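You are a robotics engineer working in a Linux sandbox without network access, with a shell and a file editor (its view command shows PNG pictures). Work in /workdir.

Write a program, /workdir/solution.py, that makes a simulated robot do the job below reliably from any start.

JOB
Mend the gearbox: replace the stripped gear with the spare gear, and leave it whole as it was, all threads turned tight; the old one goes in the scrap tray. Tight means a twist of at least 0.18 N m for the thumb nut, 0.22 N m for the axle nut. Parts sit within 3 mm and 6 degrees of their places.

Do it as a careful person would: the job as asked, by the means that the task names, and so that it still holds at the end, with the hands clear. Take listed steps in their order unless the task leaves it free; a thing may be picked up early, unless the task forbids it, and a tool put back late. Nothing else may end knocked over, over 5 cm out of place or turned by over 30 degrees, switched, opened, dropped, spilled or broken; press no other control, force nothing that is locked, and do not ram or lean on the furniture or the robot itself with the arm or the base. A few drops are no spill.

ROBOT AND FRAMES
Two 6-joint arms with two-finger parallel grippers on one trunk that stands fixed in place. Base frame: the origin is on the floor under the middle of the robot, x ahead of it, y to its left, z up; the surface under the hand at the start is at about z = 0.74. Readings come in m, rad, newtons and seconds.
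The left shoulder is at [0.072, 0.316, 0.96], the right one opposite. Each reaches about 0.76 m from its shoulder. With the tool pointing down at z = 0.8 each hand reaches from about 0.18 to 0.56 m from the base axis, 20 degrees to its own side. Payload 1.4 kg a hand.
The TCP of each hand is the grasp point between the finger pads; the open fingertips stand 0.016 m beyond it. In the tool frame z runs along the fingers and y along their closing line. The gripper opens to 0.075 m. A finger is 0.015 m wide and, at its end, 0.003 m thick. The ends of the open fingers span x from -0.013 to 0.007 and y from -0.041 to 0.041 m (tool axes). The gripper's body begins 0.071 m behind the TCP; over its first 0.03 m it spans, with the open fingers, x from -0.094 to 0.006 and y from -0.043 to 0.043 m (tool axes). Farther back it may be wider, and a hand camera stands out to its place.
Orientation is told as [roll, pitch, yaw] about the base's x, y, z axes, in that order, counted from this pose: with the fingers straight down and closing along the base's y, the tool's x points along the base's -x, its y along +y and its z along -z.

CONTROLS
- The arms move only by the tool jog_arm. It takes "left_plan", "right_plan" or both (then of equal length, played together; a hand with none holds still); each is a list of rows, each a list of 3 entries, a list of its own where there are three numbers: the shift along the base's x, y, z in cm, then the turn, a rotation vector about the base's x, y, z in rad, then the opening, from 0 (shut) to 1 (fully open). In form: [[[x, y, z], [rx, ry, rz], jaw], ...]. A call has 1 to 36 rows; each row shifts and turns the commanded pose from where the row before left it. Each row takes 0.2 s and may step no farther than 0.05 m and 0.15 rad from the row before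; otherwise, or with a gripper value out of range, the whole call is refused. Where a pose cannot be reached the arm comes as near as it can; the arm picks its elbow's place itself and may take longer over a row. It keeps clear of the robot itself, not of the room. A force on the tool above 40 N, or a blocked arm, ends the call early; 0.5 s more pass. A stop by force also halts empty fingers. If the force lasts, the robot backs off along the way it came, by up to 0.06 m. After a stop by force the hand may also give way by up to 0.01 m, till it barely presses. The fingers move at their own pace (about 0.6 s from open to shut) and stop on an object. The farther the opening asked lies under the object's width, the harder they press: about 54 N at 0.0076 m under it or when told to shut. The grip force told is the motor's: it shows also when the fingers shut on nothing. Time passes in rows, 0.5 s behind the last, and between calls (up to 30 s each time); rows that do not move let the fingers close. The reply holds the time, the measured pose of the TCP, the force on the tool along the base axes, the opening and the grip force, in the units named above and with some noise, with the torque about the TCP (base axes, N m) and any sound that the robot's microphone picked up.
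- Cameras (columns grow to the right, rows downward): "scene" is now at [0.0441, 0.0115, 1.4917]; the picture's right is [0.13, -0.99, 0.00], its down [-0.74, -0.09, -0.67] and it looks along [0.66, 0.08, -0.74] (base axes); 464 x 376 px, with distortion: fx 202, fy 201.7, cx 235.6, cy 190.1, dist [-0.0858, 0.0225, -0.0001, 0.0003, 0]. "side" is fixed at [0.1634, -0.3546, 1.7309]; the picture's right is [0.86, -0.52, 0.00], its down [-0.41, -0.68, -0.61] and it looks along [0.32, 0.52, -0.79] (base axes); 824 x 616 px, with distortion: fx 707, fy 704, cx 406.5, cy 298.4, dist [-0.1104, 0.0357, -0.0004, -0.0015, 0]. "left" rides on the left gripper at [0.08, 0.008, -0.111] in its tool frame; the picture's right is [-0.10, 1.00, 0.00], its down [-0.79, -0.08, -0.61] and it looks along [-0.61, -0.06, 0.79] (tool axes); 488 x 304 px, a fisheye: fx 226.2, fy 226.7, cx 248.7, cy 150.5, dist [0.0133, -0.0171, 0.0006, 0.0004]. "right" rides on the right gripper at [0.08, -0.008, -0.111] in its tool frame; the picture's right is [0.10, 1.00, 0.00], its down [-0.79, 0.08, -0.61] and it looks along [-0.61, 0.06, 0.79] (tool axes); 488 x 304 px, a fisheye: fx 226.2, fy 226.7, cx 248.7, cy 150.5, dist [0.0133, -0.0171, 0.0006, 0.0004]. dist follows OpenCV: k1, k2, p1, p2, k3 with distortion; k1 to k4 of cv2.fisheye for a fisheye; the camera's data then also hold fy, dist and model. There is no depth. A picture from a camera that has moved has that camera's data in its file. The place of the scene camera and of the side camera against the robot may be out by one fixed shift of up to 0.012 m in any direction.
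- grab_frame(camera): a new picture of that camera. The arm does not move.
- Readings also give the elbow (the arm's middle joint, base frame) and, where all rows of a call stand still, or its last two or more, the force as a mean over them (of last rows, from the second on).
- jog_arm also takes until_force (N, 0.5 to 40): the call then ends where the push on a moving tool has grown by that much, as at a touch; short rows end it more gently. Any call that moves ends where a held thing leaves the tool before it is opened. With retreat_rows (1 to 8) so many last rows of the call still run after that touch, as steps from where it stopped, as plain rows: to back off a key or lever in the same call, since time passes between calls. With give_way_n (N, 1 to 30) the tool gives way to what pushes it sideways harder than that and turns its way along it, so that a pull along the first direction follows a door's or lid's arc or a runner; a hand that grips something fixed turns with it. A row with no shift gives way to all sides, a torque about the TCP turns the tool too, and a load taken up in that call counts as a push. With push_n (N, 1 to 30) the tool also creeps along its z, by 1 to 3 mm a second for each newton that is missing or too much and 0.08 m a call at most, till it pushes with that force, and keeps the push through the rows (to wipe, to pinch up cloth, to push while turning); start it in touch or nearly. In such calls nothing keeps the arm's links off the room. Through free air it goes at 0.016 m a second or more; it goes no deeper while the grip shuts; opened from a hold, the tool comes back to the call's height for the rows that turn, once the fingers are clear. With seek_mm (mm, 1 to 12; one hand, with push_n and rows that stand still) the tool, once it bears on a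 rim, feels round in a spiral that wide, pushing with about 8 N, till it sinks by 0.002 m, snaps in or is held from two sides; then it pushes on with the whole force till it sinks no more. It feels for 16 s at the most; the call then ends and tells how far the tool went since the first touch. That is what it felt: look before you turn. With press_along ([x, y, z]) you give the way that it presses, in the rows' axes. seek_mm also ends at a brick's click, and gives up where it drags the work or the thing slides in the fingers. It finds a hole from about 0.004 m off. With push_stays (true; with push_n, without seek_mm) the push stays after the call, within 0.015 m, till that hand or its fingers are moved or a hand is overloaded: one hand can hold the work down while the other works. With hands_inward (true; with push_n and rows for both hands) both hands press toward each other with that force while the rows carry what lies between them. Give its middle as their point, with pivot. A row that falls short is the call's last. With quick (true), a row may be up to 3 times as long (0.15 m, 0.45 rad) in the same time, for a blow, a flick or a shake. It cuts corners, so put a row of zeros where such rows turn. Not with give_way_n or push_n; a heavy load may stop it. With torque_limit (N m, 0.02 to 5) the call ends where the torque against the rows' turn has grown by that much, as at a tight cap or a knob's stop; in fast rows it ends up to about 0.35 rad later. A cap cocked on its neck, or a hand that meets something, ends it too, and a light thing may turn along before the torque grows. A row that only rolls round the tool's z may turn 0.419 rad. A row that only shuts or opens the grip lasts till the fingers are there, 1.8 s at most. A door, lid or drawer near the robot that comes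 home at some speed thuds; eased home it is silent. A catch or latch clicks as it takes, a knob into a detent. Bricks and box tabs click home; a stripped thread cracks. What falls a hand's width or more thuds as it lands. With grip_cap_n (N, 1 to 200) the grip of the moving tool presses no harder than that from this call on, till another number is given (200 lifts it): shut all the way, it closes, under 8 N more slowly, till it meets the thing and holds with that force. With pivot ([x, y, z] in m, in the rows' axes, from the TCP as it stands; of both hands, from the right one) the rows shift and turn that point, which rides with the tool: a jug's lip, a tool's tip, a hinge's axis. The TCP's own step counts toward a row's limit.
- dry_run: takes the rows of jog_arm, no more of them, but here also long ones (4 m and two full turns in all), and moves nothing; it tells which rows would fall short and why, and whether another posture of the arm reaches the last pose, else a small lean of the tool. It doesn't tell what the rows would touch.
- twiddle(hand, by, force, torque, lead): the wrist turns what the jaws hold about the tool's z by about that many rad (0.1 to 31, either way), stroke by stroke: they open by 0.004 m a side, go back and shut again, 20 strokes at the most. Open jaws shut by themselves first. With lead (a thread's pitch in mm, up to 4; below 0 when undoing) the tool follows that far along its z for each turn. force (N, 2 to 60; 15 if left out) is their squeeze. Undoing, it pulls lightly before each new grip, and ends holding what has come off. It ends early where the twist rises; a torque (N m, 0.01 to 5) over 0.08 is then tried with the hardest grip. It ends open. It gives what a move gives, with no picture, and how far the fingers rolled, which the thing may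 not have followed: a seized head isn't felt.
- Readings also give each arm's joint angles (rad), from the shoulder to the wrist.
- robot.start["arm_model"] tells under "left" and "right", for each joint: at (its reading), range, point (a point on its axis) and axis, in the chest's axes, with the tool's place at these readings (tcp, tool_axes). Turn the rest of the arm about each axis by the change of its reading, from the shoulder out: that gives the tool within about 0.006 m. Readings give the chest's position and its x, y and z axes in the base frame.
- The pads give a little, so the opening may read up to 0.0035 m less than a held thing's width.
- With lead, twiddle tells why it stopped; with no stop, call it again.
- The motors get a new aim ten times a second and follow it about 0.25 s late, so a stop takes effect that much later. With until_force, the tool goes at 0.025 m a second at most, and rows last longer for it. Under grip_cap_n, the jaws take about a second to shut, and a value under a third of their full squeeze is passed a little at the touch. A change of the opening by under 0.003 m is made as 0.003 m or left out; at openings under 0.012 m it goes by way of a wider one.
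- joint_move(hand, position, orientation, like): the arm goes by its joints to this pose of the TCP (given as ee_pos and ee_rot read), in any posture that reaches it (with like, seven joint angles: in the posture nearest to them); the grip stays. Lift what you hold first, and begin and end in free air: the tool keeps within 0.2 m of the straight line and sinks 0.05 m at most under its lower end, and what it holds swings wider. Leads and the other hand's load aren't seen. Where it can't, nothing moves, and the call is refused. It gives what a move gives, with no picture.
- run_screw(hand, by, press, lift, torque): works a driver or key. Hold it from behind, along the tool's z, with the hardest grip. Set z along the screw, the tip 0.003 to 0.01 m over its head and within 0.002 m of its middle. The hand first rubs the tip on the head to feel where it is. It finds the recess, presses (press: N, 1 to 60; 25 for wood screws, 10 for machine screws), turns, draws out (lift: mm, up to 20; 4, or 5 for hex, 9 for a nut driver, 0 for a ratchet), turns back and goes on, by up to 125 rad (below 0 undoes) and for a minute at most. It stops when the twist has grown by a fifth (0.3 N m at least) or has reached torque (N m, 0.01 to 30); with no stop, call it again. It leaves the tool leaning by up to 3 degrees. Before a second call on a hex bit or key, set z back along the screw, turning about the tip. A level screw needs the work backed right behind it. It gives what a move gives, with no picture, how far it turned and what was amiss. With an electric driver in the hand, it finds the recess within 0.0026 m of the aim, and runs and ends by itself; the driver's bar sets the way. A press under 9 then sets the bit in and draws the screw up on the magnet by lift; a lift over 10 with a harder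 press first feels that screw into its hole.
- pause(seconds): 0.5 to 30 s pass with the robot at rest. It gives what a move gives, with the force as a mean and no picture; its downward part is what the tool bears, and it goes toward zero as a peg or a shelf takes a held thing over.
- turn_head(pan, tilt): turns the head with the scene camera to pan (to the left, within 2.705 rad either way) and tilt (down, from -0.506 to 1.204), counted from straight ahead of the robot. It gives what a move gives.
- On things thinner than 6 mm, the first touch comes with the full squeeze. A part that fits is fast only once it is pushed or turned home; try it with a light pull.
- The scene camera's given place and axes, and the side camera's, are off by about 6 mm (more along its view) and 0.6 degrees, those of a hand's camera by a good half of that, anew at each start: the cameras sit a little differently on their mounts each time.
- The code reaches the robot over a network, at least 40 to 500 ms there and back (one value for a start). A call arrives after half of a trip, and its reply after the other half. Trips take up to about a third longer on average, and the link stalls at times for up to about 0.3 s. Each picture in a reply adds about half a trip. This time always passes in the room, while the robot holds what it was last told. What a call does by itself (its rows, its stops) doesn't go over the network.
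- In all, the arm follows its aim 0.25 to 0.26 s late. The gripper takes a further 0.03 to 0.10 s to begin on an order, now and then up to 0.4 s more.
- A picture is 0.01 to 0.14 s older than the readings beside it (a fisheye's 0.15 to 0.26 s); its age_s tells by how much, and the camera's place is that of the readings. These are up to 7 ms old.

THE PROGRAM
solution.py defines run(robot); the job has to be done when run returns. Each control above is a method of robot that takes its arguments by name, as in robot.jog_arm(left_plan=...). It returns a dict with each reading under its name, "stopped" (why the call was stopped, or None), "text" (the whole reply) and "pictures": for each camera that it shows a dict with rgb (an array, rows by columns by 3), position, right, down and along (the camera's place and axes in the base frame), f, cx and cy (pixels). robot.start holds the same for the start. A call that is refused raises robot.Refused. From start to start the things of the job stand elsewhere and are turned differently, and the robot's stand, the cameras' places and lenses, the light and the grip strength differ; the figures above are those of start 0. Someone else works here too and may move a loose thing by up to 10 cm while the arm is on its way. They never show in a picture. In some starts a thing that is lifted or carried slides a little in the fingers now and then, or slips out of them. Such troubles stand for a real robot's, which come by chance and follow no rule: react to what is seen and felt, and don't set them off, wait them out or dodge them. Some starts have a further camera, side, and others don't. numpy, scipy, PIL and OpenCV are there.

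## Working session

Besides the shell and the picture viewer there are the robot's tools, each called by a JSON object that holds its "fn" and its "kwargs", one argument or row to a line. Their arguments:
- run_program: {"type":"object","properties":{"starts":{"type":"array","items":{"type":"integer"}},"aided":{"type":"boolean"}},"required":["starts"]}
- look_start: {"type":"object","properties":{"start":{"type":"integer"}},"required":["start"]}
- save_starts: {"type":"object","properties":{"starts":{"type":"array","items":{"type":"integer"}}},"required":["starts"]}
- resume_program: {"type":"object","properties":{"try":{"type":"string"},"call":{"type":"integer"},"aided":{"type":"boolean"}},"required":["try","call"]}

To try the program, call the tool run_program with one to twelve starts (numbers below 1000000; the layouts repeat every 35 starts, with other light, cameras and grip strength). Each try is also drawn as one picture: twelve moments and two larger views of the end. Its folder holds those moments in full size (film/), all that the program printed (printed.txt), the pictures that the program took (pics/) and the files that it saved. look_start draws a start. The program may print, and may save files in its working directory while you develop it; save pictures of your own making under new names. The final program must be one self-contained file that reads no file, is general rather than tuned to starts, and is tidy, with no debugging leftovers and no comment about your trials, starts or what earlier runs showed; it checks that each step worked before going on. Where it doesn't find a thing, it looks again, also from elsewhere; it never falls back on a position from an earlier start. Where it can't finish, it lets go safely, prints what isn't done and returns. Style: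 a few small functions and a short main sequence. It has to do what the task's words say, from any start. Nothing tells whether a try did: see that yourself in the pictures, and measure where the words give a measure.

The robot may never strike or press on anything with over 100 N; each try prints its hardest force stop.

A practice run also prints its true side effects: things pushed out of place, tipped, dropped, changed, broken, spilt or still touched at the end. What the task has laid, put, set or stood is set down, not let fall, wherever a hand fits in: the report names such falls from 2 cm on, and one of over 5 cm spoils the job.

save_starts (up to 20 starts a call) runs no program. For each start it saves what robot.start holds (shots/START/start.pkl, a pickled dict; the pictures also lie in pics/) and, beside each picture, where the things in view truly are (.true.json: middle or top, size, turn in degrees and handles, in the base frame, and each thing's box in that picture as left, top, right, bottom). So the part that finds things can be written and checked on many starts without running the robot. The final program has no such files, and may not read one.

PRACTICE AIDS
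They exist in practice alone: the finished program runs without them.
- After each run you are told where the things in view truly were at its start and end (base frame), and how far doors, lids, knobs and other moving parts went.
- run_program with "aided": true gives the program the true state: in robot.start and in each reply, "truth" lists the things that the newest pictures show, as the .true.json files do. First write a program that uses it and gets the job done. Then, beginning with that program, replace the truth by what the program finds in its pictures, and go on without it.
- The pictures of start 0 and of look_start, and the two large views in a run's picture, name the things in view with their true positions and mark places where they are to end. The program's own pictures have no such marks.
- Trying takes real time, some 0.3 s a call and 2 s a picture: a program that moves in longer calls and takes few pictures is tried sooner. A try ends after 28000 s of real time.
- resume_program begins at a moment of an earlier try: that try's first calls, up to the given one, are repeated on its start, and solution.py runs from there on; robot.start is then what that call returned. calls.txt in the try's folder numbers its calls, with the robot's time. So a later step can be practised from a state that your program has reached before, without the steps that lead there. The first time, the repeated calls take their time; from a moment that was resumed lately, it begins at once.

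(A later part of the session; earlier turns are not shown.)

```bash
        bench.barred.append(arm.tool)
        arm.grip(opening)
        raise Failed(f'the fingers missed the {part.name}')
    bench.hold(arm, part)


def fetch(bench, part, arm, lean):
    """Take a loose part with this arm and lean, first setting it upright or elsewhere if it can't be had so."""
    for _ in range(6):
        grasp = locate(bench, part, arm, lean)
        part.upset = True
        come_to(bench, grasp.arm, grasp.tool)
        take(bench, grasp.arm, part, grasp.width)
        bench.move(grasp.arm, raised(grasp.arm.tool, 0.025), speed=0.01)
        if grasp.as_wished:
            return
        bench.check_hold(grasp.arm)
        park(bench, arm, lean)
    raise Failed(f'the {part.name} could not be gripped as needed')


# ---------------------------------------------------------------- setting down

def stance(part, in_hand):
    """The pose in which a hand at yaw 0 leaves its part at the table's origin, as upright as the hand can lean."""
    T = hand_pose(np.zeros(3), 0, np.clip(lean_of(inv(in_hand)), *LEANS)) @ in_hand
    T[:3, 3] -= [*apply(T, part.middle)[:2], apply(T, part.points)[:, 2].min() - TABLE_Z]
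    return raised(T, max(0, lift_needed(height_map([], 0), T @ inv(in_hand), part.opening) - 0.003))


def is_upright(T):
    return T[2, 2] > 0.985


def spots_near(near, handing_over):
    """Places on the table, the nearest first; the strip that both arms reach is kept for a hand-over."""
    end, start = (0.09, 0.04) if handing_over else (0.62, 0.16)
    spots = [np.array([x, y, 0]) for x in np.arange(0.28, 0.55, 0.02) for y in np.arange(-0.16, end, 0.02)]
    return sorted(spots, key=lambda p: norm((p - near)[:2]) + 2 * max(0, start - p[1]) + 2 * max(0, 0.32 - p[0]))


def free_spot(bench, part, in_hand, arm, near, next_arm, next_lean):
    """A pose on the table in which a part can be left by this arm, and taken again with the next arm and lean."""
    stood, spots = stance(part, in_hand), spots_near(near, bench.right in (arm, next_arm))
    others, reserved = bench.standing(part) + bench.taken, list(bench.reserved.values())
    for things, margin in ((others + reserved, 0.028), (others + reserved, 0.014), (others, 0.014)):
        wide, close = height_map(things, margin), height_map(things, margin / 2)
        for p, off in product(spots, (0, 0.5, -0.5, 1, -1, 1.5, -1.5)):
            T = upright(p, arm.chain.bearing(p) + off) @ stood
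            X, tool = apply(T, part.hull), T @ inv(in_hand)
            if (X[:, 0].min() > 0.245 and X[:, 1].max() < bench.frame.T[1, 3] + 0.25
                    and wide[cells(X)].max() < TABLE_Z + 0.001 and bench.has_room(arm, tool, part.opening, close)):
                leaning_back = hand_pose(tool[:3, 3] + [0, 0, 0.01], yaw_of(tool), LEANS[int(lean_of(tool) < 0)])
                if (grasp_yaw(bench, next_arm, next_lean, part, upright([*T[:2, 3], TABLE_Z], yaw_of(T)), close) is not None
                        if is_upright(T) else bench.has_room(arm, leaning_back, part.opening, close)):
                    return T
    raise Failed(f'there is no free spot for the {part.name}')


def reserve_spot(bench, part):
    seat = bench.seat(part)
    in_hand = inv(grasp_pose(part, seat[:3, 3], bench.hand_yaw(part), part.lean)) @ seat
    spot = free_spot(bench, part, in_hand, bench.left, seat[:3, 3] + [0, 0.15, 0], bench.left, part.lean)
    bench.reserved[part] = part.stand_in(spot)


def set_down(bench, T):
    """From just above, lower the held part to the pose T and leave it there; False if something is in the way."""
    arm, part = bench.holder, bench.held
    for depth in (0.004, 0.009, 0.014):
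        goal = raised(T, -depth) @ inv(bench.in_hand)
        bench.move(arm, goal, speed=0.006)
        if arm.tool[2, 3] > goal[2, 3] + 0.002:
            break
    stands = arm.tool @ bench.in_hand
    if stands[2, 3] > T[2, 3] + 0.008:
        bench.move(arm, raised(arm.tool, 0.03), speed=0.01)
        return False
    part.upset = not is_upright(T)
    part.T = stands if part.upset else upright([*stands[:2, 3], TABLE_Z], yaw_of(stands))
    bench.let_go(arm)
    return True


def park(bench, next_arm, next_lean):
    """Leave the held part on a spot that is seen to be bare, for that arm to take again with that lean."""
    arm, part = bench.holder, bench.held
    near = bench.reserved.pop(part, part).T[:3, 3]
    for attempt in range(4):
        T = free_spot(bench, part, bench.in_hand, arm, near, next_arm, next_lean)
        bench.travel(arm, raised(T, 0.04) @ inv(bench.in_hand))
        view = bench.check_hold(arm)
        if (attempt == 3 or is_bare(view, apply(T, part.hull), bench.standing() + [part])) and set_down(bench, T):
            bench.parked += [part] * (not part.upset)
            return bench.rest(arm) if arm is not next_arm else None
        bench.taken.append(part.stand_in(T))
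    raise Failed(f'something is in the way of the {part.name}')


# ---------------------------------------------------------------- off and on the gearbox

# where to aim, try after try: steps along and across the hand, and in turn
TRIES = [(0, 0, 0), (0, 0, 0), (0, 0, 1), (0, 0, -1), (1, 0, 0), (-1, 0, 0), (0, 1, 0), (0, -1, 0),
         (0, 0, 2.5), (0, 0, -2.5), (0, 0, 5), (2, 0, 0), (-2, 0, 0), (1, 1, 2), (-1, -1, -2), (1, -1, 4), (-1, 1, -4),
         (0, 0, 2.5), (0, 0, -2.5), (0, 0, 5), (0, 2, 0), (0, -2, 0), (3, 0, 0), (-3, 0, 0)]


def plan_hold(bench, part):
    """Choose the hand's lean at a part's seat and, for a nut, the widest span of yaws through which it can turn so.

    At the least of a nut's leans the wrist stands right over it, and the arm's long links keep still."""
    top = bench.seat(part)[:3, 3] + [0, 0, part.run]
    sweep = yaw_of(bench.frame.T) + np.radians(np.arange(part.sweep[0], part.sweep[1] + 1, 5))
    yaws, leans = (sweep, [10, 15, 20, 25]) if part.pitch else (np.array([bench.hand_yaw(part)]), [0, 10, 20])
    for easily, lean in product((True, False), np.radians(leans)):
        spans, count = ndimage.label([bench.left.shortfall(grasp_pose(part, top, yaw, lean), easily) < 0.005
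                                      for yaw in yaws])
        span = max((yaws[spans == k + 1] for k in range(count)), key=len, default=[])
        if len(span) > len(yaws) / 2:
            part.lean, part.span = lean, (span[0], span[-1])
            return
    raise Failed(f'the {part.name} is out of reach')


def overlook(bench):
    """Put the open left hand where its camera shows the whole gearbox."""
    bench.left.opening = OPEN
    bench.travel(bench.left, hand_pose(bench.frame.T[:3, 3] + [-0.04, -0.04, 0.2], 0, 0.15))


def height_on_pin(bench, part):
    """How far above its seat a part is on its pin, as the left hand sees it from where it is; None if it isn't on."""
    bench.loosen(part)
    known, seat = part.T, bench.seat(part)
    part.T = seat = seat if known is None or part.is_long else upright(seat[:3, 3], yaw_of(known))
    guesses = [raised(seat, height) for height in np.arange(0, part.clear - part.seat[2, 3], 0.005)]
    if examine(bench.look(bench.left), part, guesses, bench.standing(part), ON_PIN):
        return (part.T - seat)[2, 3]
    part.T = known


def is_on_pin(bench, part):
    if part in bench.parked or any(np.array_equal(p.seat, part.seat) for p in bench.mounted):
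        return part in bench.mounted
    if part.T is not None and norm((part.T - bench.seat(part))[:2, 3]) > 0.1:
        return False
    overlook(bench)
    return height_on_pin(bench, part) is not None


def is_seated(bench, part):
    height = height_on_pin(bench, part)
    return height is not None and height < 0.0025


def approach(bench, part, yaw):
    """Bring the open left hand round a part that is on its pin."""
    arm = bench.left
    arm.opening, goal = part.opening, grasp_pose(part, part.T[:3, 3], yaw, part.lean)
    bench.travel(arm, raised(goal, 0.025))
    bench.look(arm)
    come_to(bench, arm, goal)


def lift_off(bench):
    """Draw the held part up till it is clear of what it sat on."""
    arm, part = bench.left, bench.held
    top = TABLE_Z + part.clear + 0.006
    goal = raised(arm.tool, max(0.002, top - apply(arm.tool, arm.point)[2]))
    for extra in (0, 0.008, 0.016):
        bench.move(arm, raised(goal, extra), speed=0.008)
        if apply(arm.tool, arm.point)[2] > top - 0.004:
            return
    raise Failed(f'the {part.name} does not come off')


def seat_for_held(bench, hand_yaw, turn):
    """The held part's pose on its seat: in mesh but for turn, and such that the hand comes nearest to this yaw."""
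    part, seat = bench.held, bench.seat(bench.held)
    if part.mesh:
        driver, bearing = bench.parts[part.mesh[0]], bench.left.chain.bearing(seat[:3, 3])
        turn += part.mesh[1] * wrapped(yaw_of(driver.T) - yaw_of(bench.seat(driver)), driver.period)
        hand_yaw = bearing + np.clip(wrapped(hand_yaw - bearing), -1.47, 1.47)
    rest = wrapped(hand_yaw - turn - yaw_of(seat @ inv(bench.in_hand)))
    return seat @ upright(yaw=turn + rest - (wrapped(rest, part.period) if part.period and not part.pitch else 0))


def pecks(bench, hand_yaw):
    """Lower the held part down its pin as far as it goes, and yield its height; then lift, look and aim anew."""
    arm, part, seat = bench.left, bench.held, seat_for_held(bench, hand_yaw, 0)
    height = lambda: (arm.tool @ bench.in_hand - seat)[2, 3]
    aim = lambda h: raised(seat, h) @ inv(bench.in_hand)
    level, taught = part.clear - part.seat[2, 3] + 0.004, bench.taught.get(part)
    bench.travel(arm, aim(level + 0.012))
    bench.check_hold(arm, taught)
    for x, y, turn in TRIES:
        offset = pose(rotation([0, 0, hand_yaw]) @ [0.0009 * x, 0.0009 * y, 0])
        seat = offset @ seat_for_held(bench, hand_yaw, turn * (part.period / 10 if part.mesh else 0.005))
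        bench.move(arm, aim(level), speed=0.005)
        bench.check_hold(arm, taught)
        bench.trim(arm, aim(height()), 0.0006)
        target = height()
        while part.run + 0.001 < height() < target + 0.004:
            target = max(height() - 0.014, part.run - 0.004)
            bench.move(arm, aim(target), speed=0.004)
        yield height()
        level = level if part.pitch else height() + 0.004
        bench.move(arm, aim(level + 0.004), speed=0.005)
    raise Failed(f'the {part.name} does not go on')


def slide_on(bench, part):
    """Put the held part down on its seat."""
    next(height for height in pecks(bench, bench.hand_yaw(part)) if height < 0.004)
    part.T = bench.left.tool @ bench.in_hand
    bench.let_go(bench.left)


# ---------------------------------------------------------------- nuts

TIGHT = 0.44  # N m as read, with the wrist's friction


def arc(T, centre, angle):
    """The poses, row by row, in which a hand at T turns about an upright axis."""
    return [twist(np.r_[0, 0, 0, 0, 0, a], centre) @ T for a in np.linspace(0, angle, int(abs(angle) / 0.115) + 2)[1:]]


def stroke(bench, part, angle, press=0.0, **options):
    """Shut on a nut and turn it, with the command lower by press; whether the turn ran to its end."""
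    arm = bench.left
    arm.opening = 0
    arm.queue([arm.aim] * 2)
    ran_free = arm.follow(arm.joints(arc(raised(arm.tool, -press), part.T[:3, 3], angle)), grip_cap_n=200, **options)
    bench.check_grip(arm)
    if arm.width < part.width - 0.008:
        raise Failed(f'the {part.name} is not on its stud')
    return ran_free


def comes_away(arm):
    """Pull lightly on the gripped nut; whether it is off its thread."""
    start = arm.tool
    for pull in (0.016, 0.024, 0.032):
        arm.go(raised(start, pull), speed=0.012)
        if arm.tool[2, 3] > start[2, 3] + 0.009:
            return True
        if arm.force[2] < -6:
            return False
    arm.go(start, speed=0.012)
    return False


def swing_back(bench, part, yaw, bias):
    """Open and go round the nut to this yaw, aiming off by bias; return how to aim off next time."""
    arm, centre = bench.left, part.T[:3, 3]
    goal, bearing = grasp_pose(part, centre, yaw, part.lean), arm.chain.bearing(centre)
    angle = wrapped(yaw - bearing) - wrapped(yaw_of(arm.tool) - bearing)
    arm.resync()
    arm.opening = part.opening
    arm.queue([arm.aim] * 2)
    poses = arc(grasp_pose(part, centre, yaw - angle, part.lean), centre, angle)
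    if not arm.follow(arm.joints([pose(bias * (i + 1) / len(poses)) @ T for i, T in enumerate(poses)])):
        raise Failed(f'the hand was stopped at the {part.name}: {arm.stopped}')
    bench.look(arm)
    miss = (goal - arm.tool)[:3, 3]
    bench.trim(arm, goal, 0.002, 0.003)
    return np.clip(bias + 0.7 * miss, -0.008, 0.008)


def unscrew(bench, part):
    """Undo a nut stroke by stroke, with a light pull after the last ones, and end holding it."""
    arm, bias, (first, last) = bench.left, np.zeros(3), part.span
    approach(bench, part, first)
    bench.loosen(part)
    top, step = bench.seat(part)[2, 3] + part.run, part.pitch * (last - first) / (2 * np.pi)
    for _ in range(int(1.6 * part.run / step)):
        in_hand = inv(arm.tool) @ part.T
        part.T = raised(part.T, min(step, top - part.T[2, 3]))
        if stroke(bench, part, last - first) and part.T[2, 3] > top - 0.001 and comes_away(arm):
            part.T = arm.tool @ in_hand
            return bench.hold(arm, part)
        bias = swing_back(bench, part, first, bias)
    raise Failed(f'the {part.name} does not come off its thread')


def start_thread(bench, part):
    """Set the held nut on its stud and turn it till it stands a light pull; return how far it still has to go."""
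    last, first = part.span
    angle = min(first - last, 2.4)
    for _ in pecks(bench, first):
        part.T = raised(bench.seat(part), part.run)
        stroke(bench, part, -angle, 0.002, torque_limit=0.5)
        if not comes_away(bench.left):
            bench.release()
            return part.run - part.pitch * angle / (2 * np.pi)


def tighten(arm, part, room):
    """Grip a nut and turn it on in small steps, through room at most; whether its twist grew to TIGHT."""
    arm.grip(0, grip_cap_n=200)
    start, torques = arm.reading, [0.0]
    for angle in np.arange(0.07, min(room, 0.9), 0.05):
        arm.play([twist(np.r_[0, 0, 0, 0, 0, -angle], part.T[:3, 3]) @ start] * 2)
        torques.append(arm.torque[2])
        if min(torques[-2:]) > TIGHT:
            return True
        if arm.stopped or angle > 0.2 and max(torques) < 0.2:
            break
    return False


def screw_on(bench, part):
    """Start the held nut on its thread, run it down and turn it tight."""
    arm, (last, first) = bench.left, part.span
    to_go, limit, span = start_thread(bench, part), 0.25, first - last
    bias = swing_back(bench, part, first, np.zeros(3))
    while to_go > -part.run / 2:
        start = arm.tool
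        ran_free = stroke(bench, part, -span, 0.002, torque_limit=limit if to_go < 0.002 else 0.5)
        turned = span / 2 - wrapped(yaw_of(arm.tool) - yaw_of(start) + span / 2)
        to_go -= part.pitch * max(turned, 0.3) / (2 * np.pi)
        part.T = raised(bench.seat(part), max(to_go, 0))
        bias = swing_back(bench, part, first, bias)
        if not ran_free:
            if tighten(arm, part, span):
                return bench.let_go(arm)
            limit = min(limit + 0.05, 0.45)
            swing_back(bench, part, first, np.zeros(3))
    raise Failed(f'the {part.name} does not get tight')


# ---------------------------------------------------------------- the steps of the job

ORDER = ['spare gear', 'output gear', 'bridge', 'far thumb nut', 'near thumb nut', 'wheel', 'spacer', 'axle nut']
TRAY_FLOOR = 0.004


def survey(bench):
    """Wake both arms, find the gearbox, the spare gear and the tray, and plan the holds and the parking."""
    parts = bench.parts
    for arm in (bench.right, bench.left):
        wake(bench, arm)
    find_gearbox(bench)
    square_up(bench)
    parts['output gear'].T = upright(parts['output gear'].T[:3, 3], yaw_of(parts['wheel'].T))
    bench.travel(bench.left, hand_pose([0.26, bench.frame.T[1, 3] + 0.1, 0.97], 0))
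    for name in ('tray', 'spare gear'):
        parts[name].T = next(upright_poses(bench, parts[name]), None)
    for name in ORDER + ['stripped gear']:
        plan_hold(bench, parts[name])
    for name in ('wheel', 'bridge', 'output gear'):
        reserve_spot(bench, parts[name])


def take_off(bench, part):
    """Take a part off the gearbox and end holding it."""
    if part.pitch:
        unscrew(bench, part)
    else:
        approach(bench, part, bench.hand_yaw(part))
        bench.taught[part] = bench.left.error
        take(bench, bench.left, part, part.width)
    lift_off(bench)


def get(bench, part):
    """Have a part in the left hand, from wherever it is."""
    if is_on_pin(bench, part):
        take_off(bench, part)
    else:
        fetch(bench, part, bench.left, part.lean)


def put_aside(bench, part):
    """Park a part; one that is off the gearbox but can't be had is left for later."""
    try:
        get(bench, part)
        park(bench, bench.left, part.lean)
    except Lost as trouble:
        print(f'For now, {trouble}.')


def way_into_tray(bench, part, T):
    """Arm, yaw and lean with which a part can be stood at T."""
    heights = height_map(bench.standing(part, bench.parts['tray']), 0.006)
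    for easily, leans, arm in product((True, False), ((0, 30, 42), (52,)), bench.arms):
        for lean in np.radians(leans):
            yaw = grasp_yaw(bench, arm, lean, part, T, heights, easily)
            if yaw is not None:
                return arm, yaw, lean
    raise Failed('the scrap tray is out of reach')


def put_in_tray(bench, part):
    """Stand a part in the tray, with a new grip if need be; False if the tray is not where it was thought."""
    tray = bench.parts['tray']
    for _ in range(3):
        guess = raised(tray.T, TRAY_FLOOR)
        arm, yaw, lean = way_into_tray(bench, part, guess)
        if bench.holder is not arm or abs(lean_of(inv(bench.in_hand)) - lean) > 0.2:
            if bench.held:
                park(bench, arm, lean)
            fetch(bench, part, arm, lean)
        turn = yaw - yaw_of(inv(bench.in_hand))
        bench.travel(arm, raised(upright(guess[:3, 3], turn), 0.045) @ inv(bench.in_hand))
        bench.check_hold(arm)
        if not sight(bench, arm, tray, WIDE):
            return False
        if norm((tray.T - guess)[:2, 3]) < 0.012 and set_down(bench, raised(upright(tray.T[:3, 3], turn), TRAY_FLOOR)):
            return True
    return False


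def is_in_tray(bench, part):
    """Whether the head's camera, with the hands out of its way, shows the part in the tray."""
    tray = bench.parts['tray']
    withdraw(bench)
    places = stray_places(bench.overview(), part, bench.standing(part))
    return tray.T is not None and any(norm(p[:2] - tray.T[:2, 3]) < 0.055 for p in places)


def scrap(bench, part):
    """Get the stripped gear into the tray, from wherever it is."""
    tray = bench.parts['tray']
    if is_on_pin(bench, part):
        take_off(bench, part)
    elif is_in_tray(bench, part):
        return
    for tray.T in upright_poses(bench, tray):
        if put_in_tray(bench, part):
            break
    if not is_in_tray(bench, part):
        raise Failed(f'the {part.name} is not in the tray')


def note_turn(bench, part):
    overlook(bench)
    if not examine(bench.look(bench.left), part, [part.T], bench.standing(part), ON_SEAT):
        raise Failed(f'the teeth of the {part.name} do not show')


def put_on(bench, part):
    """Fetch a part, put it on its seat, a nut turned tight, and see that it sits there."""
    get(bench, part)
    (screw_on if part.pitch else slide_on)(bench, part)
    if not is_seated(bench, part):
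        overlook(bench)
        if not is_seated(bench, part):
            raise Failed(f'the {part.name} is not on its seat')
    part.T = upright(bench.seat(part)[:3, 3], yaw_of(bench.seat(part) if part.is_long else part.T))
    bench.mounted.append(part)


def free_hands(bench):
    """Park what is held, to be looked at closely when it is next needed, and open a hand that is shut."""
    for arm in bench.arms:
        arm.resync()
        if arm is bench.holder:
            part = bench.held
            if norm((apply(arm.tool, arm.point) - bench.seat(part)[:3, 3])[:2]) < 0.01:
                lift_off(bench)
            park(bench, arm, part.lean)
            part.upset = True
        if arm.opening == 0:
            arm.grip(np.clip(arm.width + 0.015, 0.04, OPEN))


def withdraw(bench):
    """Take both hands away from the work, empty."""
    free_hands(bench)
    for arm in sorted(bench.arms, key=lambda arm: -arm.tool[2, 3]):
        bench.rest(arm)


def give_up_hold(bench):
    """Lower the held part till it bears on something, and let it go there."""
    arm = bench.holder
    arm.go(raised(arm.tool, TABLE_Z - apply(arm.tool, arm.point)[2]), speed=0.005, until_force=10)
    bench.let_go(arm)


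def insist(bench, step, *parts):
    """Do a step, beginning it anew a few times if something goes wrong; whether it got done."""
    for attempt in range(6):
        try:
            if attempt:
                free_hands(bench)
            step(bench, *parts)
            return True
        except (Failed, bench.robot.Refused) as trouble:
            print(f'Trouble: {trouble}.')
    return False


# ---------------------------------------------------------------- the job

def take_apart(bench, parts):
    """Take these parts off, the last first, and gather any that got away; whether they are all off."""
    for part in reversed(parts):
        if part not in bench.parked and not insist(bench, put_aside, part):
            return False
        for stray in (bench.parts[name] for name in ORDER[1:]):
            if stray not in bench.mounted + bench.parked + [part]:
                insist(bench, put_aside, stray)
    return True


def build_up(bench, parts):
    return all(part in bench.mounted or insist(bench, put_on, part) for part in parts)


def mend(bench):
    """Replace the gear; whether the old one is in the tray."""
    parts, old = [bench.parts[name] for name in ORDER], bench.parts['stripped gear']
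    if not (insist(bench, survey) and take_apart(bench, parts[1:])):
        return False
    scrapped = insist(bench, scrap, old)
    if old not in bench.mounted and insist(bench, note_turn, bench.parts['pinion']):
        if not build_up(bench, parts) and bench.parts['wheel'] in bench.mounted and take_apart(bench, parts[-3:]):
            build_up(bench, parts)
    return scrapped or insist(bench, scrap, old)


def finish(bench, scrapped):
    """Leave the hands empty and clear, and tell what is not done."""
    if not insist(bench, withdraw) and bench.held and insist(bench, give_up_hold):
        insist(bench, withdraw)
    for name in ORDER:
        if bench.parts[name] not in bench.mounted:
            print(f'Not done: the {name} is not in its place.')
    if not scrapped:
        print('Not done: the stripped gear is not in the scrap tray.')


def run(robot):
    bench = Bench(robot)
    finish(bench, mend(bench))
E
cd tmp; python3 - <<'E'
from ed import *
edit('src/bench.py',[('''ON_TABLE = ''','''ON_SEAT = np.array([0, 0, 0, 0, 0, 0.1])
ON_TABLE = '''),
('''            part = self.release()
            X = apply(arm.tool @ self.in_hand, part.middle[None])
            part.T, part.upset = upright([*X[0, :2], height_map(self.standing(part), 0.004)[cells(X)][0]]), True
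''','''            part, T = self.release(), arm.tool @ self.in_hand
            below = height_map(self.standing(part), 0.004)[cells(T[None, :3, 3])][0]
            part.T, part.upset = upright([*T[:2, 3], below], yaw_of(T)), True
''')])
E
cd ..; cat > tmp/tplan.py <<'E'
import sys;sys.path.insert(0,'/workdir/src')
from job import *
import pickle,json,glob,time
class Rb:
    n=0
    def dry_run(s,**k): Rb.n+=1;return {'text':'every row is in reach'}
def things(s):
    T={}
    for f in glob.glob(f'/workdir/shots/{s}/pics/*.true.json'):
        for t in json.load(open(f))['things']:
            T.setdefault(t['name'],t)
    return T
def setup(s):
    r=Rb();r.start=pickle.load(open(f'/workdir/shots/{s}/start.pkl','rb'));b=Bench(r);P=b.parts;T=things(s)
    c=lambda t:t.get('centre',t.get('top'))
    b.frame.T=upright([*c(T['drive wheel'])[:2],.74])
    for p in P.values(): p.T=b.seat(p)
    if 'spare gear' in T: P['spare gear'].T=upright([*c(T['spare gear'])[:2],.74])
    else: P['spare gear'].T=None
    P['tray'].T=upright([*c(T['scrap tray'])[:2],.74],np.radians(T['scrap tray']['yaw']))
    for n in ORDER+['stripped gear']: plan_hold(b,P[n])
    return b
D=lambda a:int(round(np.degrees(a)))
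def pic(b,s):
    im=height_map(b.standing(),0.002);im=np.clip((im-.74)*2500+50*(im>.741),0,255).astype(np.uint8)[80:380,170:700][::-1,::-1].copy();cv2.putText(im,str(s),(5,20),0,.7,255,2);return np.pad(im,1,constant_values=128)
def put(b,p,arm,tool,na,nl):
    near=b.reserved.pop(p,p).T[:3,3];T=free_spot(b,p,inv(tool)@p.T,arm,near,na,nl);p.upset=not is_upright(T);p.T=T if p.upset else upright([*T[:2,3],.74],yaw_of(T))
if __name__=='__main__':
  ims=[]
  for s in (list(map(int,sys.argv[1:])) or range(35)):
    t0=time.time();out=[];Rb.n=0;b=setup(s);P=b.parts
    try:
        for n in('wheel','bridge','output gear'): reserve_spot(b,P[n])
        for n in ORDER[:0:-1]:
            p=P[n];out.append('%d:%d..%d'%tuple(map(D,(p.lean,*p.span))) if p.pitch else str(D(p.lean)))
            put(b,p,b.left,grasp_pose(p,p.T[:3,3],p.span[1],p.lean),b.left,p.lean)
        p=P['stripped gear'];out.append(str(D(p.lean)))
        arm,yaw,lean=way_into_tray(b,p,raised(P['tray'].T,.004));out.append(f'tray {arm.side} {D(yaw)} lean {D(lean)}')
        if arm is not b.left or abs(lean-p.lean)>.2: put(b,p,b.left,grasp_pose(p,p.T[:3,3],p.span[1],p.lean),arm,lean);out.append(str(p.T[:2,3].round(2)))
        ims.append(pic(b,s));p.T=raised(P['tray'].T,.004)
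        for n in ORDER:
            p=P[n]
            if p.T is None: out.append('no spare');continue
            g=choose_grasp(b,p,b.left,p.lean)
            if g is None: out.append(n+' NO GRASP');continue
            if not g.as_wished:
                out.append(f'{n} relay {g.arm.side} {D(yaw_of(g.tool))} lean {D(lean_of(g.tool))} w{g.width*1e3:.0f}');put(b,p,g.arm,g.tool,b.left,p.lean);out.append(str(p.T[:2,3].round(2)))
            p.T=b.seat(p)
    except Failed as e:
        out.append('FAILED '+str(e));ims.append(pic(b,s))
    print(s,b.frame.T[:2,3],'%.0fs dry%d'%(time.time()-t0,Rb.n),*out,flush=True)
  while len(ims)%5: ims.append(ims[0]*0)
  cv2.imwrite('/workdir/tmp/a.png',cv2.resize(np.vstack([np.hstack(ims[i:i+5]) for i in range(0,len(ims),5)]),None,fx=.55,fy=.55,interpolation=cv2.INTER_AREA))
E
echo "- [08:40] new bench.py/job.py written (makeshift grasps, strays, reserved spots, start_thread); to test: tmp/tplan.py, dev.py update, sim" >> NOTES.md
timeout 550 python3 tmp/tplan.py
```

```text
0 [0.507 0.35 ] 3s dry1 10:-105..115 0 0 10:-100..100 10:40..115 0 0 0 tray right -88 lean 0 [0.42 0.08] spare gear relay left 15 lean 38 w27 [0.54 0.1 ]
1 [0.457 0.35 ] 1s dry1 10:-105..115 0 0 10:-100..100 10:40..115 0 0 0 tray right 2 lean 30 [0.46 0.08]
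2 [0.457 0.35 ] 2s dry1 10:-105..115 0 0 10:-100..100 10:40..115 0 0 0 tray right 7 lean 42 [0.46 0.08] spare gear relay left 0 lean 28 w27 [0.5 0.1]
3 [0.457 0.4  ] 1s dry1 10:-95..115 0 0 10:-100..100 10:40..115 0 0 0 tray right 20 lean 42 [0.46 0.08]
4 [0.507 0.25 ] 1s dry1 10:-115..105 0 0 10:-100..90 10:40..110 0 0 0 tray right 1 lean 30 [0.5  0.04] spare gear relay left 0 lean 38 w27 [0.52 0.04]
5 [0.457 0.35 ] 1s dry1 10:-105..115 0 0 10:-100..100 10:40..115 0 0 0 tray left -16 lean 42 [0.54 0.16]
6 [0.457 0.25 ] 1s dry8 10:-115..105 0 0 10:-100..90 10:40..110 0 0 0 tray left -22 lean 30 [0.28 0.06]
7 [0.457 0.35 ] 1s dry0 10:-105..115 0 0 10:-100..100 10:40..115 0 0 0 tray left -33 lean 42 [0.54 0.16]
8 [0.507 0.25 ] 1s dry1 10:-115..105 0 0 10:-100..90 10:40..110 0 0 0 tray right 2 lean 30 [0.5  0.04] spare gear relay left 15 lean 38 w27 [0.52 0.04]
9 [0.507 0.15 ] 2s dry9 10:-115..80 0 0 15:-80..20 10:40..100 0 0 10 tray left -31 lean 42 [0.32 0.08] spare gear relay left -45 lean 52 w27 [0.32 0.08]
10 [0.457 0.35 ] 1s dry1 10:-105..115 0 0 10:-100..100 10:40..115 0 0 0 tray left -25 lean 42 [0.38 0.14] spare gear relay left -90 lean 0 w27 [0.54 0.16]
11 [0.507 0.25 ] 1s dry12 10:-115..105 0 0 10:-100..90 10:40..110 0 0 0 tray right -2 lean 30 [0.5  0.04]
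12 [0.457 0.3  ] 1s dry1 10:-110..110 0 0 10:-100..95 10:40..115 0 0 0 tray right 28 lean 42 [0.46 0.08] spare gear relay left 0 lean 28 w27 [0.5  0.08]
13 [0.507 0.25 ] 2s dry1 10:-115..105 0 0 10:-100..90 10:40..110 0 0 0 tray right 0 lean 0 [0.46 0.04] spare gear relay left -15 lean 38 w27 [0.52 0.04]
14 [0.457 0.3  ] 1s dry1 10:-110..110 0 0 10:-100..95 10:40..115 0 0 0 tray right 86 lean 30 [0.46 0.08] spare gear relay left -105 lean 0 w27 [0.5  0.08]
15 [0.457 0.25 ] 2s dry4 10:-115..105 0 0 10:-100..90 10:40..110 0 0 0 tray right 84 lean 0 [0.38 0.06] spare gear relay left -30 lean 38 w27 [0.48 0.04]
16 [0.507 0.3  ] 4s dry2 10:-110..110 0 0 10:-100..95 10:40..115 0 0 0 tray right -86 lean 0 [0.44 0.06] spare gear relay left -30 lean 19 w27 [0.34 0.16]
17 [0.457 0.25 ] 2s dry9 10:-115..105 0 0 10:-100..90 10:40..110 0 0 0 tray right 89 lean 0 [0.46 0.04]
18 [0.507 0.35 ] 2s dry1 10:-105..115 0 0 10:-100..100 10:40..115 0 0 0 tray right 3 lean 42 [0.5  0.08] spare gear relay left 0 lean 28 w27 [0.54 0.1 ]
19 [0.457 0.3  ] 3s dry1 10:-110..110 0 0 10:-100..95 10:40..115 0 0 0 tray right 78 lean 0 [0.42 0.08] spare gear relay left 0 lean 28 w27 [0.5  0.08]
20 [0.507 0.3  ] 2s dry4 10:-110..110 0 0 10:-100..95 10:40..115 0 0 0 tray right 22 lean 42 [0.5  0.08]
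21 [0.457 0.35 ] 2s dry0 10:-105..115 0 0 10:-100..100 10:40..115 0 0 0 tray left -10 lean 42 [0.54 0.16] spare gear relay left 0 lean 28 w27 [0.5 0.1]
22 [0.507 0.3  ] 2s dry2 10:-110..110 0 0 10:-100..95 10:40..115 0 0 0 tray right 31 lean 42 [0.5  0.08] spare gear relay left 30 lean 38 w27 [0.34 0.16]
23 [0.507 0.25 ] 2s dry1 10:-115..105 0 0 10:-100..90 10:40..110 0 0 0 tray right 11 lean 42 [0.5  0.04] spare gear relay left 0 lean 38 w27 [0.52 0.04]
24 [0.507 0.25 ] 3s dry1 10:-115..105 0 0 10:-100..90 10:40..110 0 0 0 tray right 60 lean 0 [0.46 0.04] spare gear relay left 0 lean 28 w27 [0.52 0.04]
25 [0.457 0.35 ] 1s dry1 10:-105..115 0 0 10:-100..100 10:40..115 0 0 0 tray left -37 lean 30 [0.54 0.14] spare gear relay left -90 lean 0 w27 [0.54 0.16]
26 [0.507 0.25 ] 2s dry1 10:-115..105 0 0 10:-100..90 10:40..110 0 0 0 tray right -4 lean 52 [0.5  0.04] spare gear relay left 15 lean 38 w27 [0.52 0.04]
27 [0.507 0.25 ] 2s dry9 10:-115..105 0 0 10:-100..90 10:40..110 0 0 0 tray right -85 lean 30 [0.5  0.04]
28 [0.507 0.25 ] 2s dry1 10:-115..105 0 0 10:-100..90 10:40..110 0 0 0 tray right -1 lean 30 [0.5  0.04] spare gear relay left 0 lean 38 w27 [0.52 0.04]
29 [0.507 0.25 ] 2s dry1 10:-115..105 0 0 10:-100..90 10:40..110 0 0 0 tray right -1 lean 0 [0.46 0.04] spare gear relay left -15 lean 38 w27 [0.52 0.04]
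30 [0.457 0.3  ] 1s dry1 10:-110..110 0 0 10:-100..95 10:40..115 0 0 0 tray right -5 lean 30 [0.36 0.08]
31 [0.457 0.35 ] 1s dry3 10:-105..115 0 0 10:-100..100 10:40..115 0 0 0 tray left -22 lean 42 [0.54 0.16]
32 [0.507 0.3  ] 1s dry4 10:-110..110 0 0 10:-100..95 10:40..115 0 0 0 tray right 0 lean 30 [0.5  0.08]
33 [0.457 0.3  ] 1s dry1 10:-110..110 0 0 10:-100..95 10:40..115 0 0 0 tray right 21 lean 42 [0.46 0.08] spare gear relay left 90 lean 0 w27 [0.54 0.12]
34 [0.457 0.3  ] 2s dry1 10:-110..110 0 0 10:-100..95 10:40..115 0 0 0 tray right -85 lean 30 [0.46 0.08] spare gear relay left 0 lean 28 w27 [0.5  0.08]
```

```bash
cd /workdir; ls; wc -l src/*.py
```

```text
__pycache__
attic
build.py
dev.py
list.txt
mont.py
mounts.pkl
old
old2
ov.py
pics
rows.py
runs
seg.sh
shots
solution.py
src
start0
summ.py
tmp
tools_list.py
tools_list2.py
  260 src/arm.py
  216 src/bench.py
  789 src/job.py
   95 src/parts.py
  508 src/vis.py
 1868 total
```

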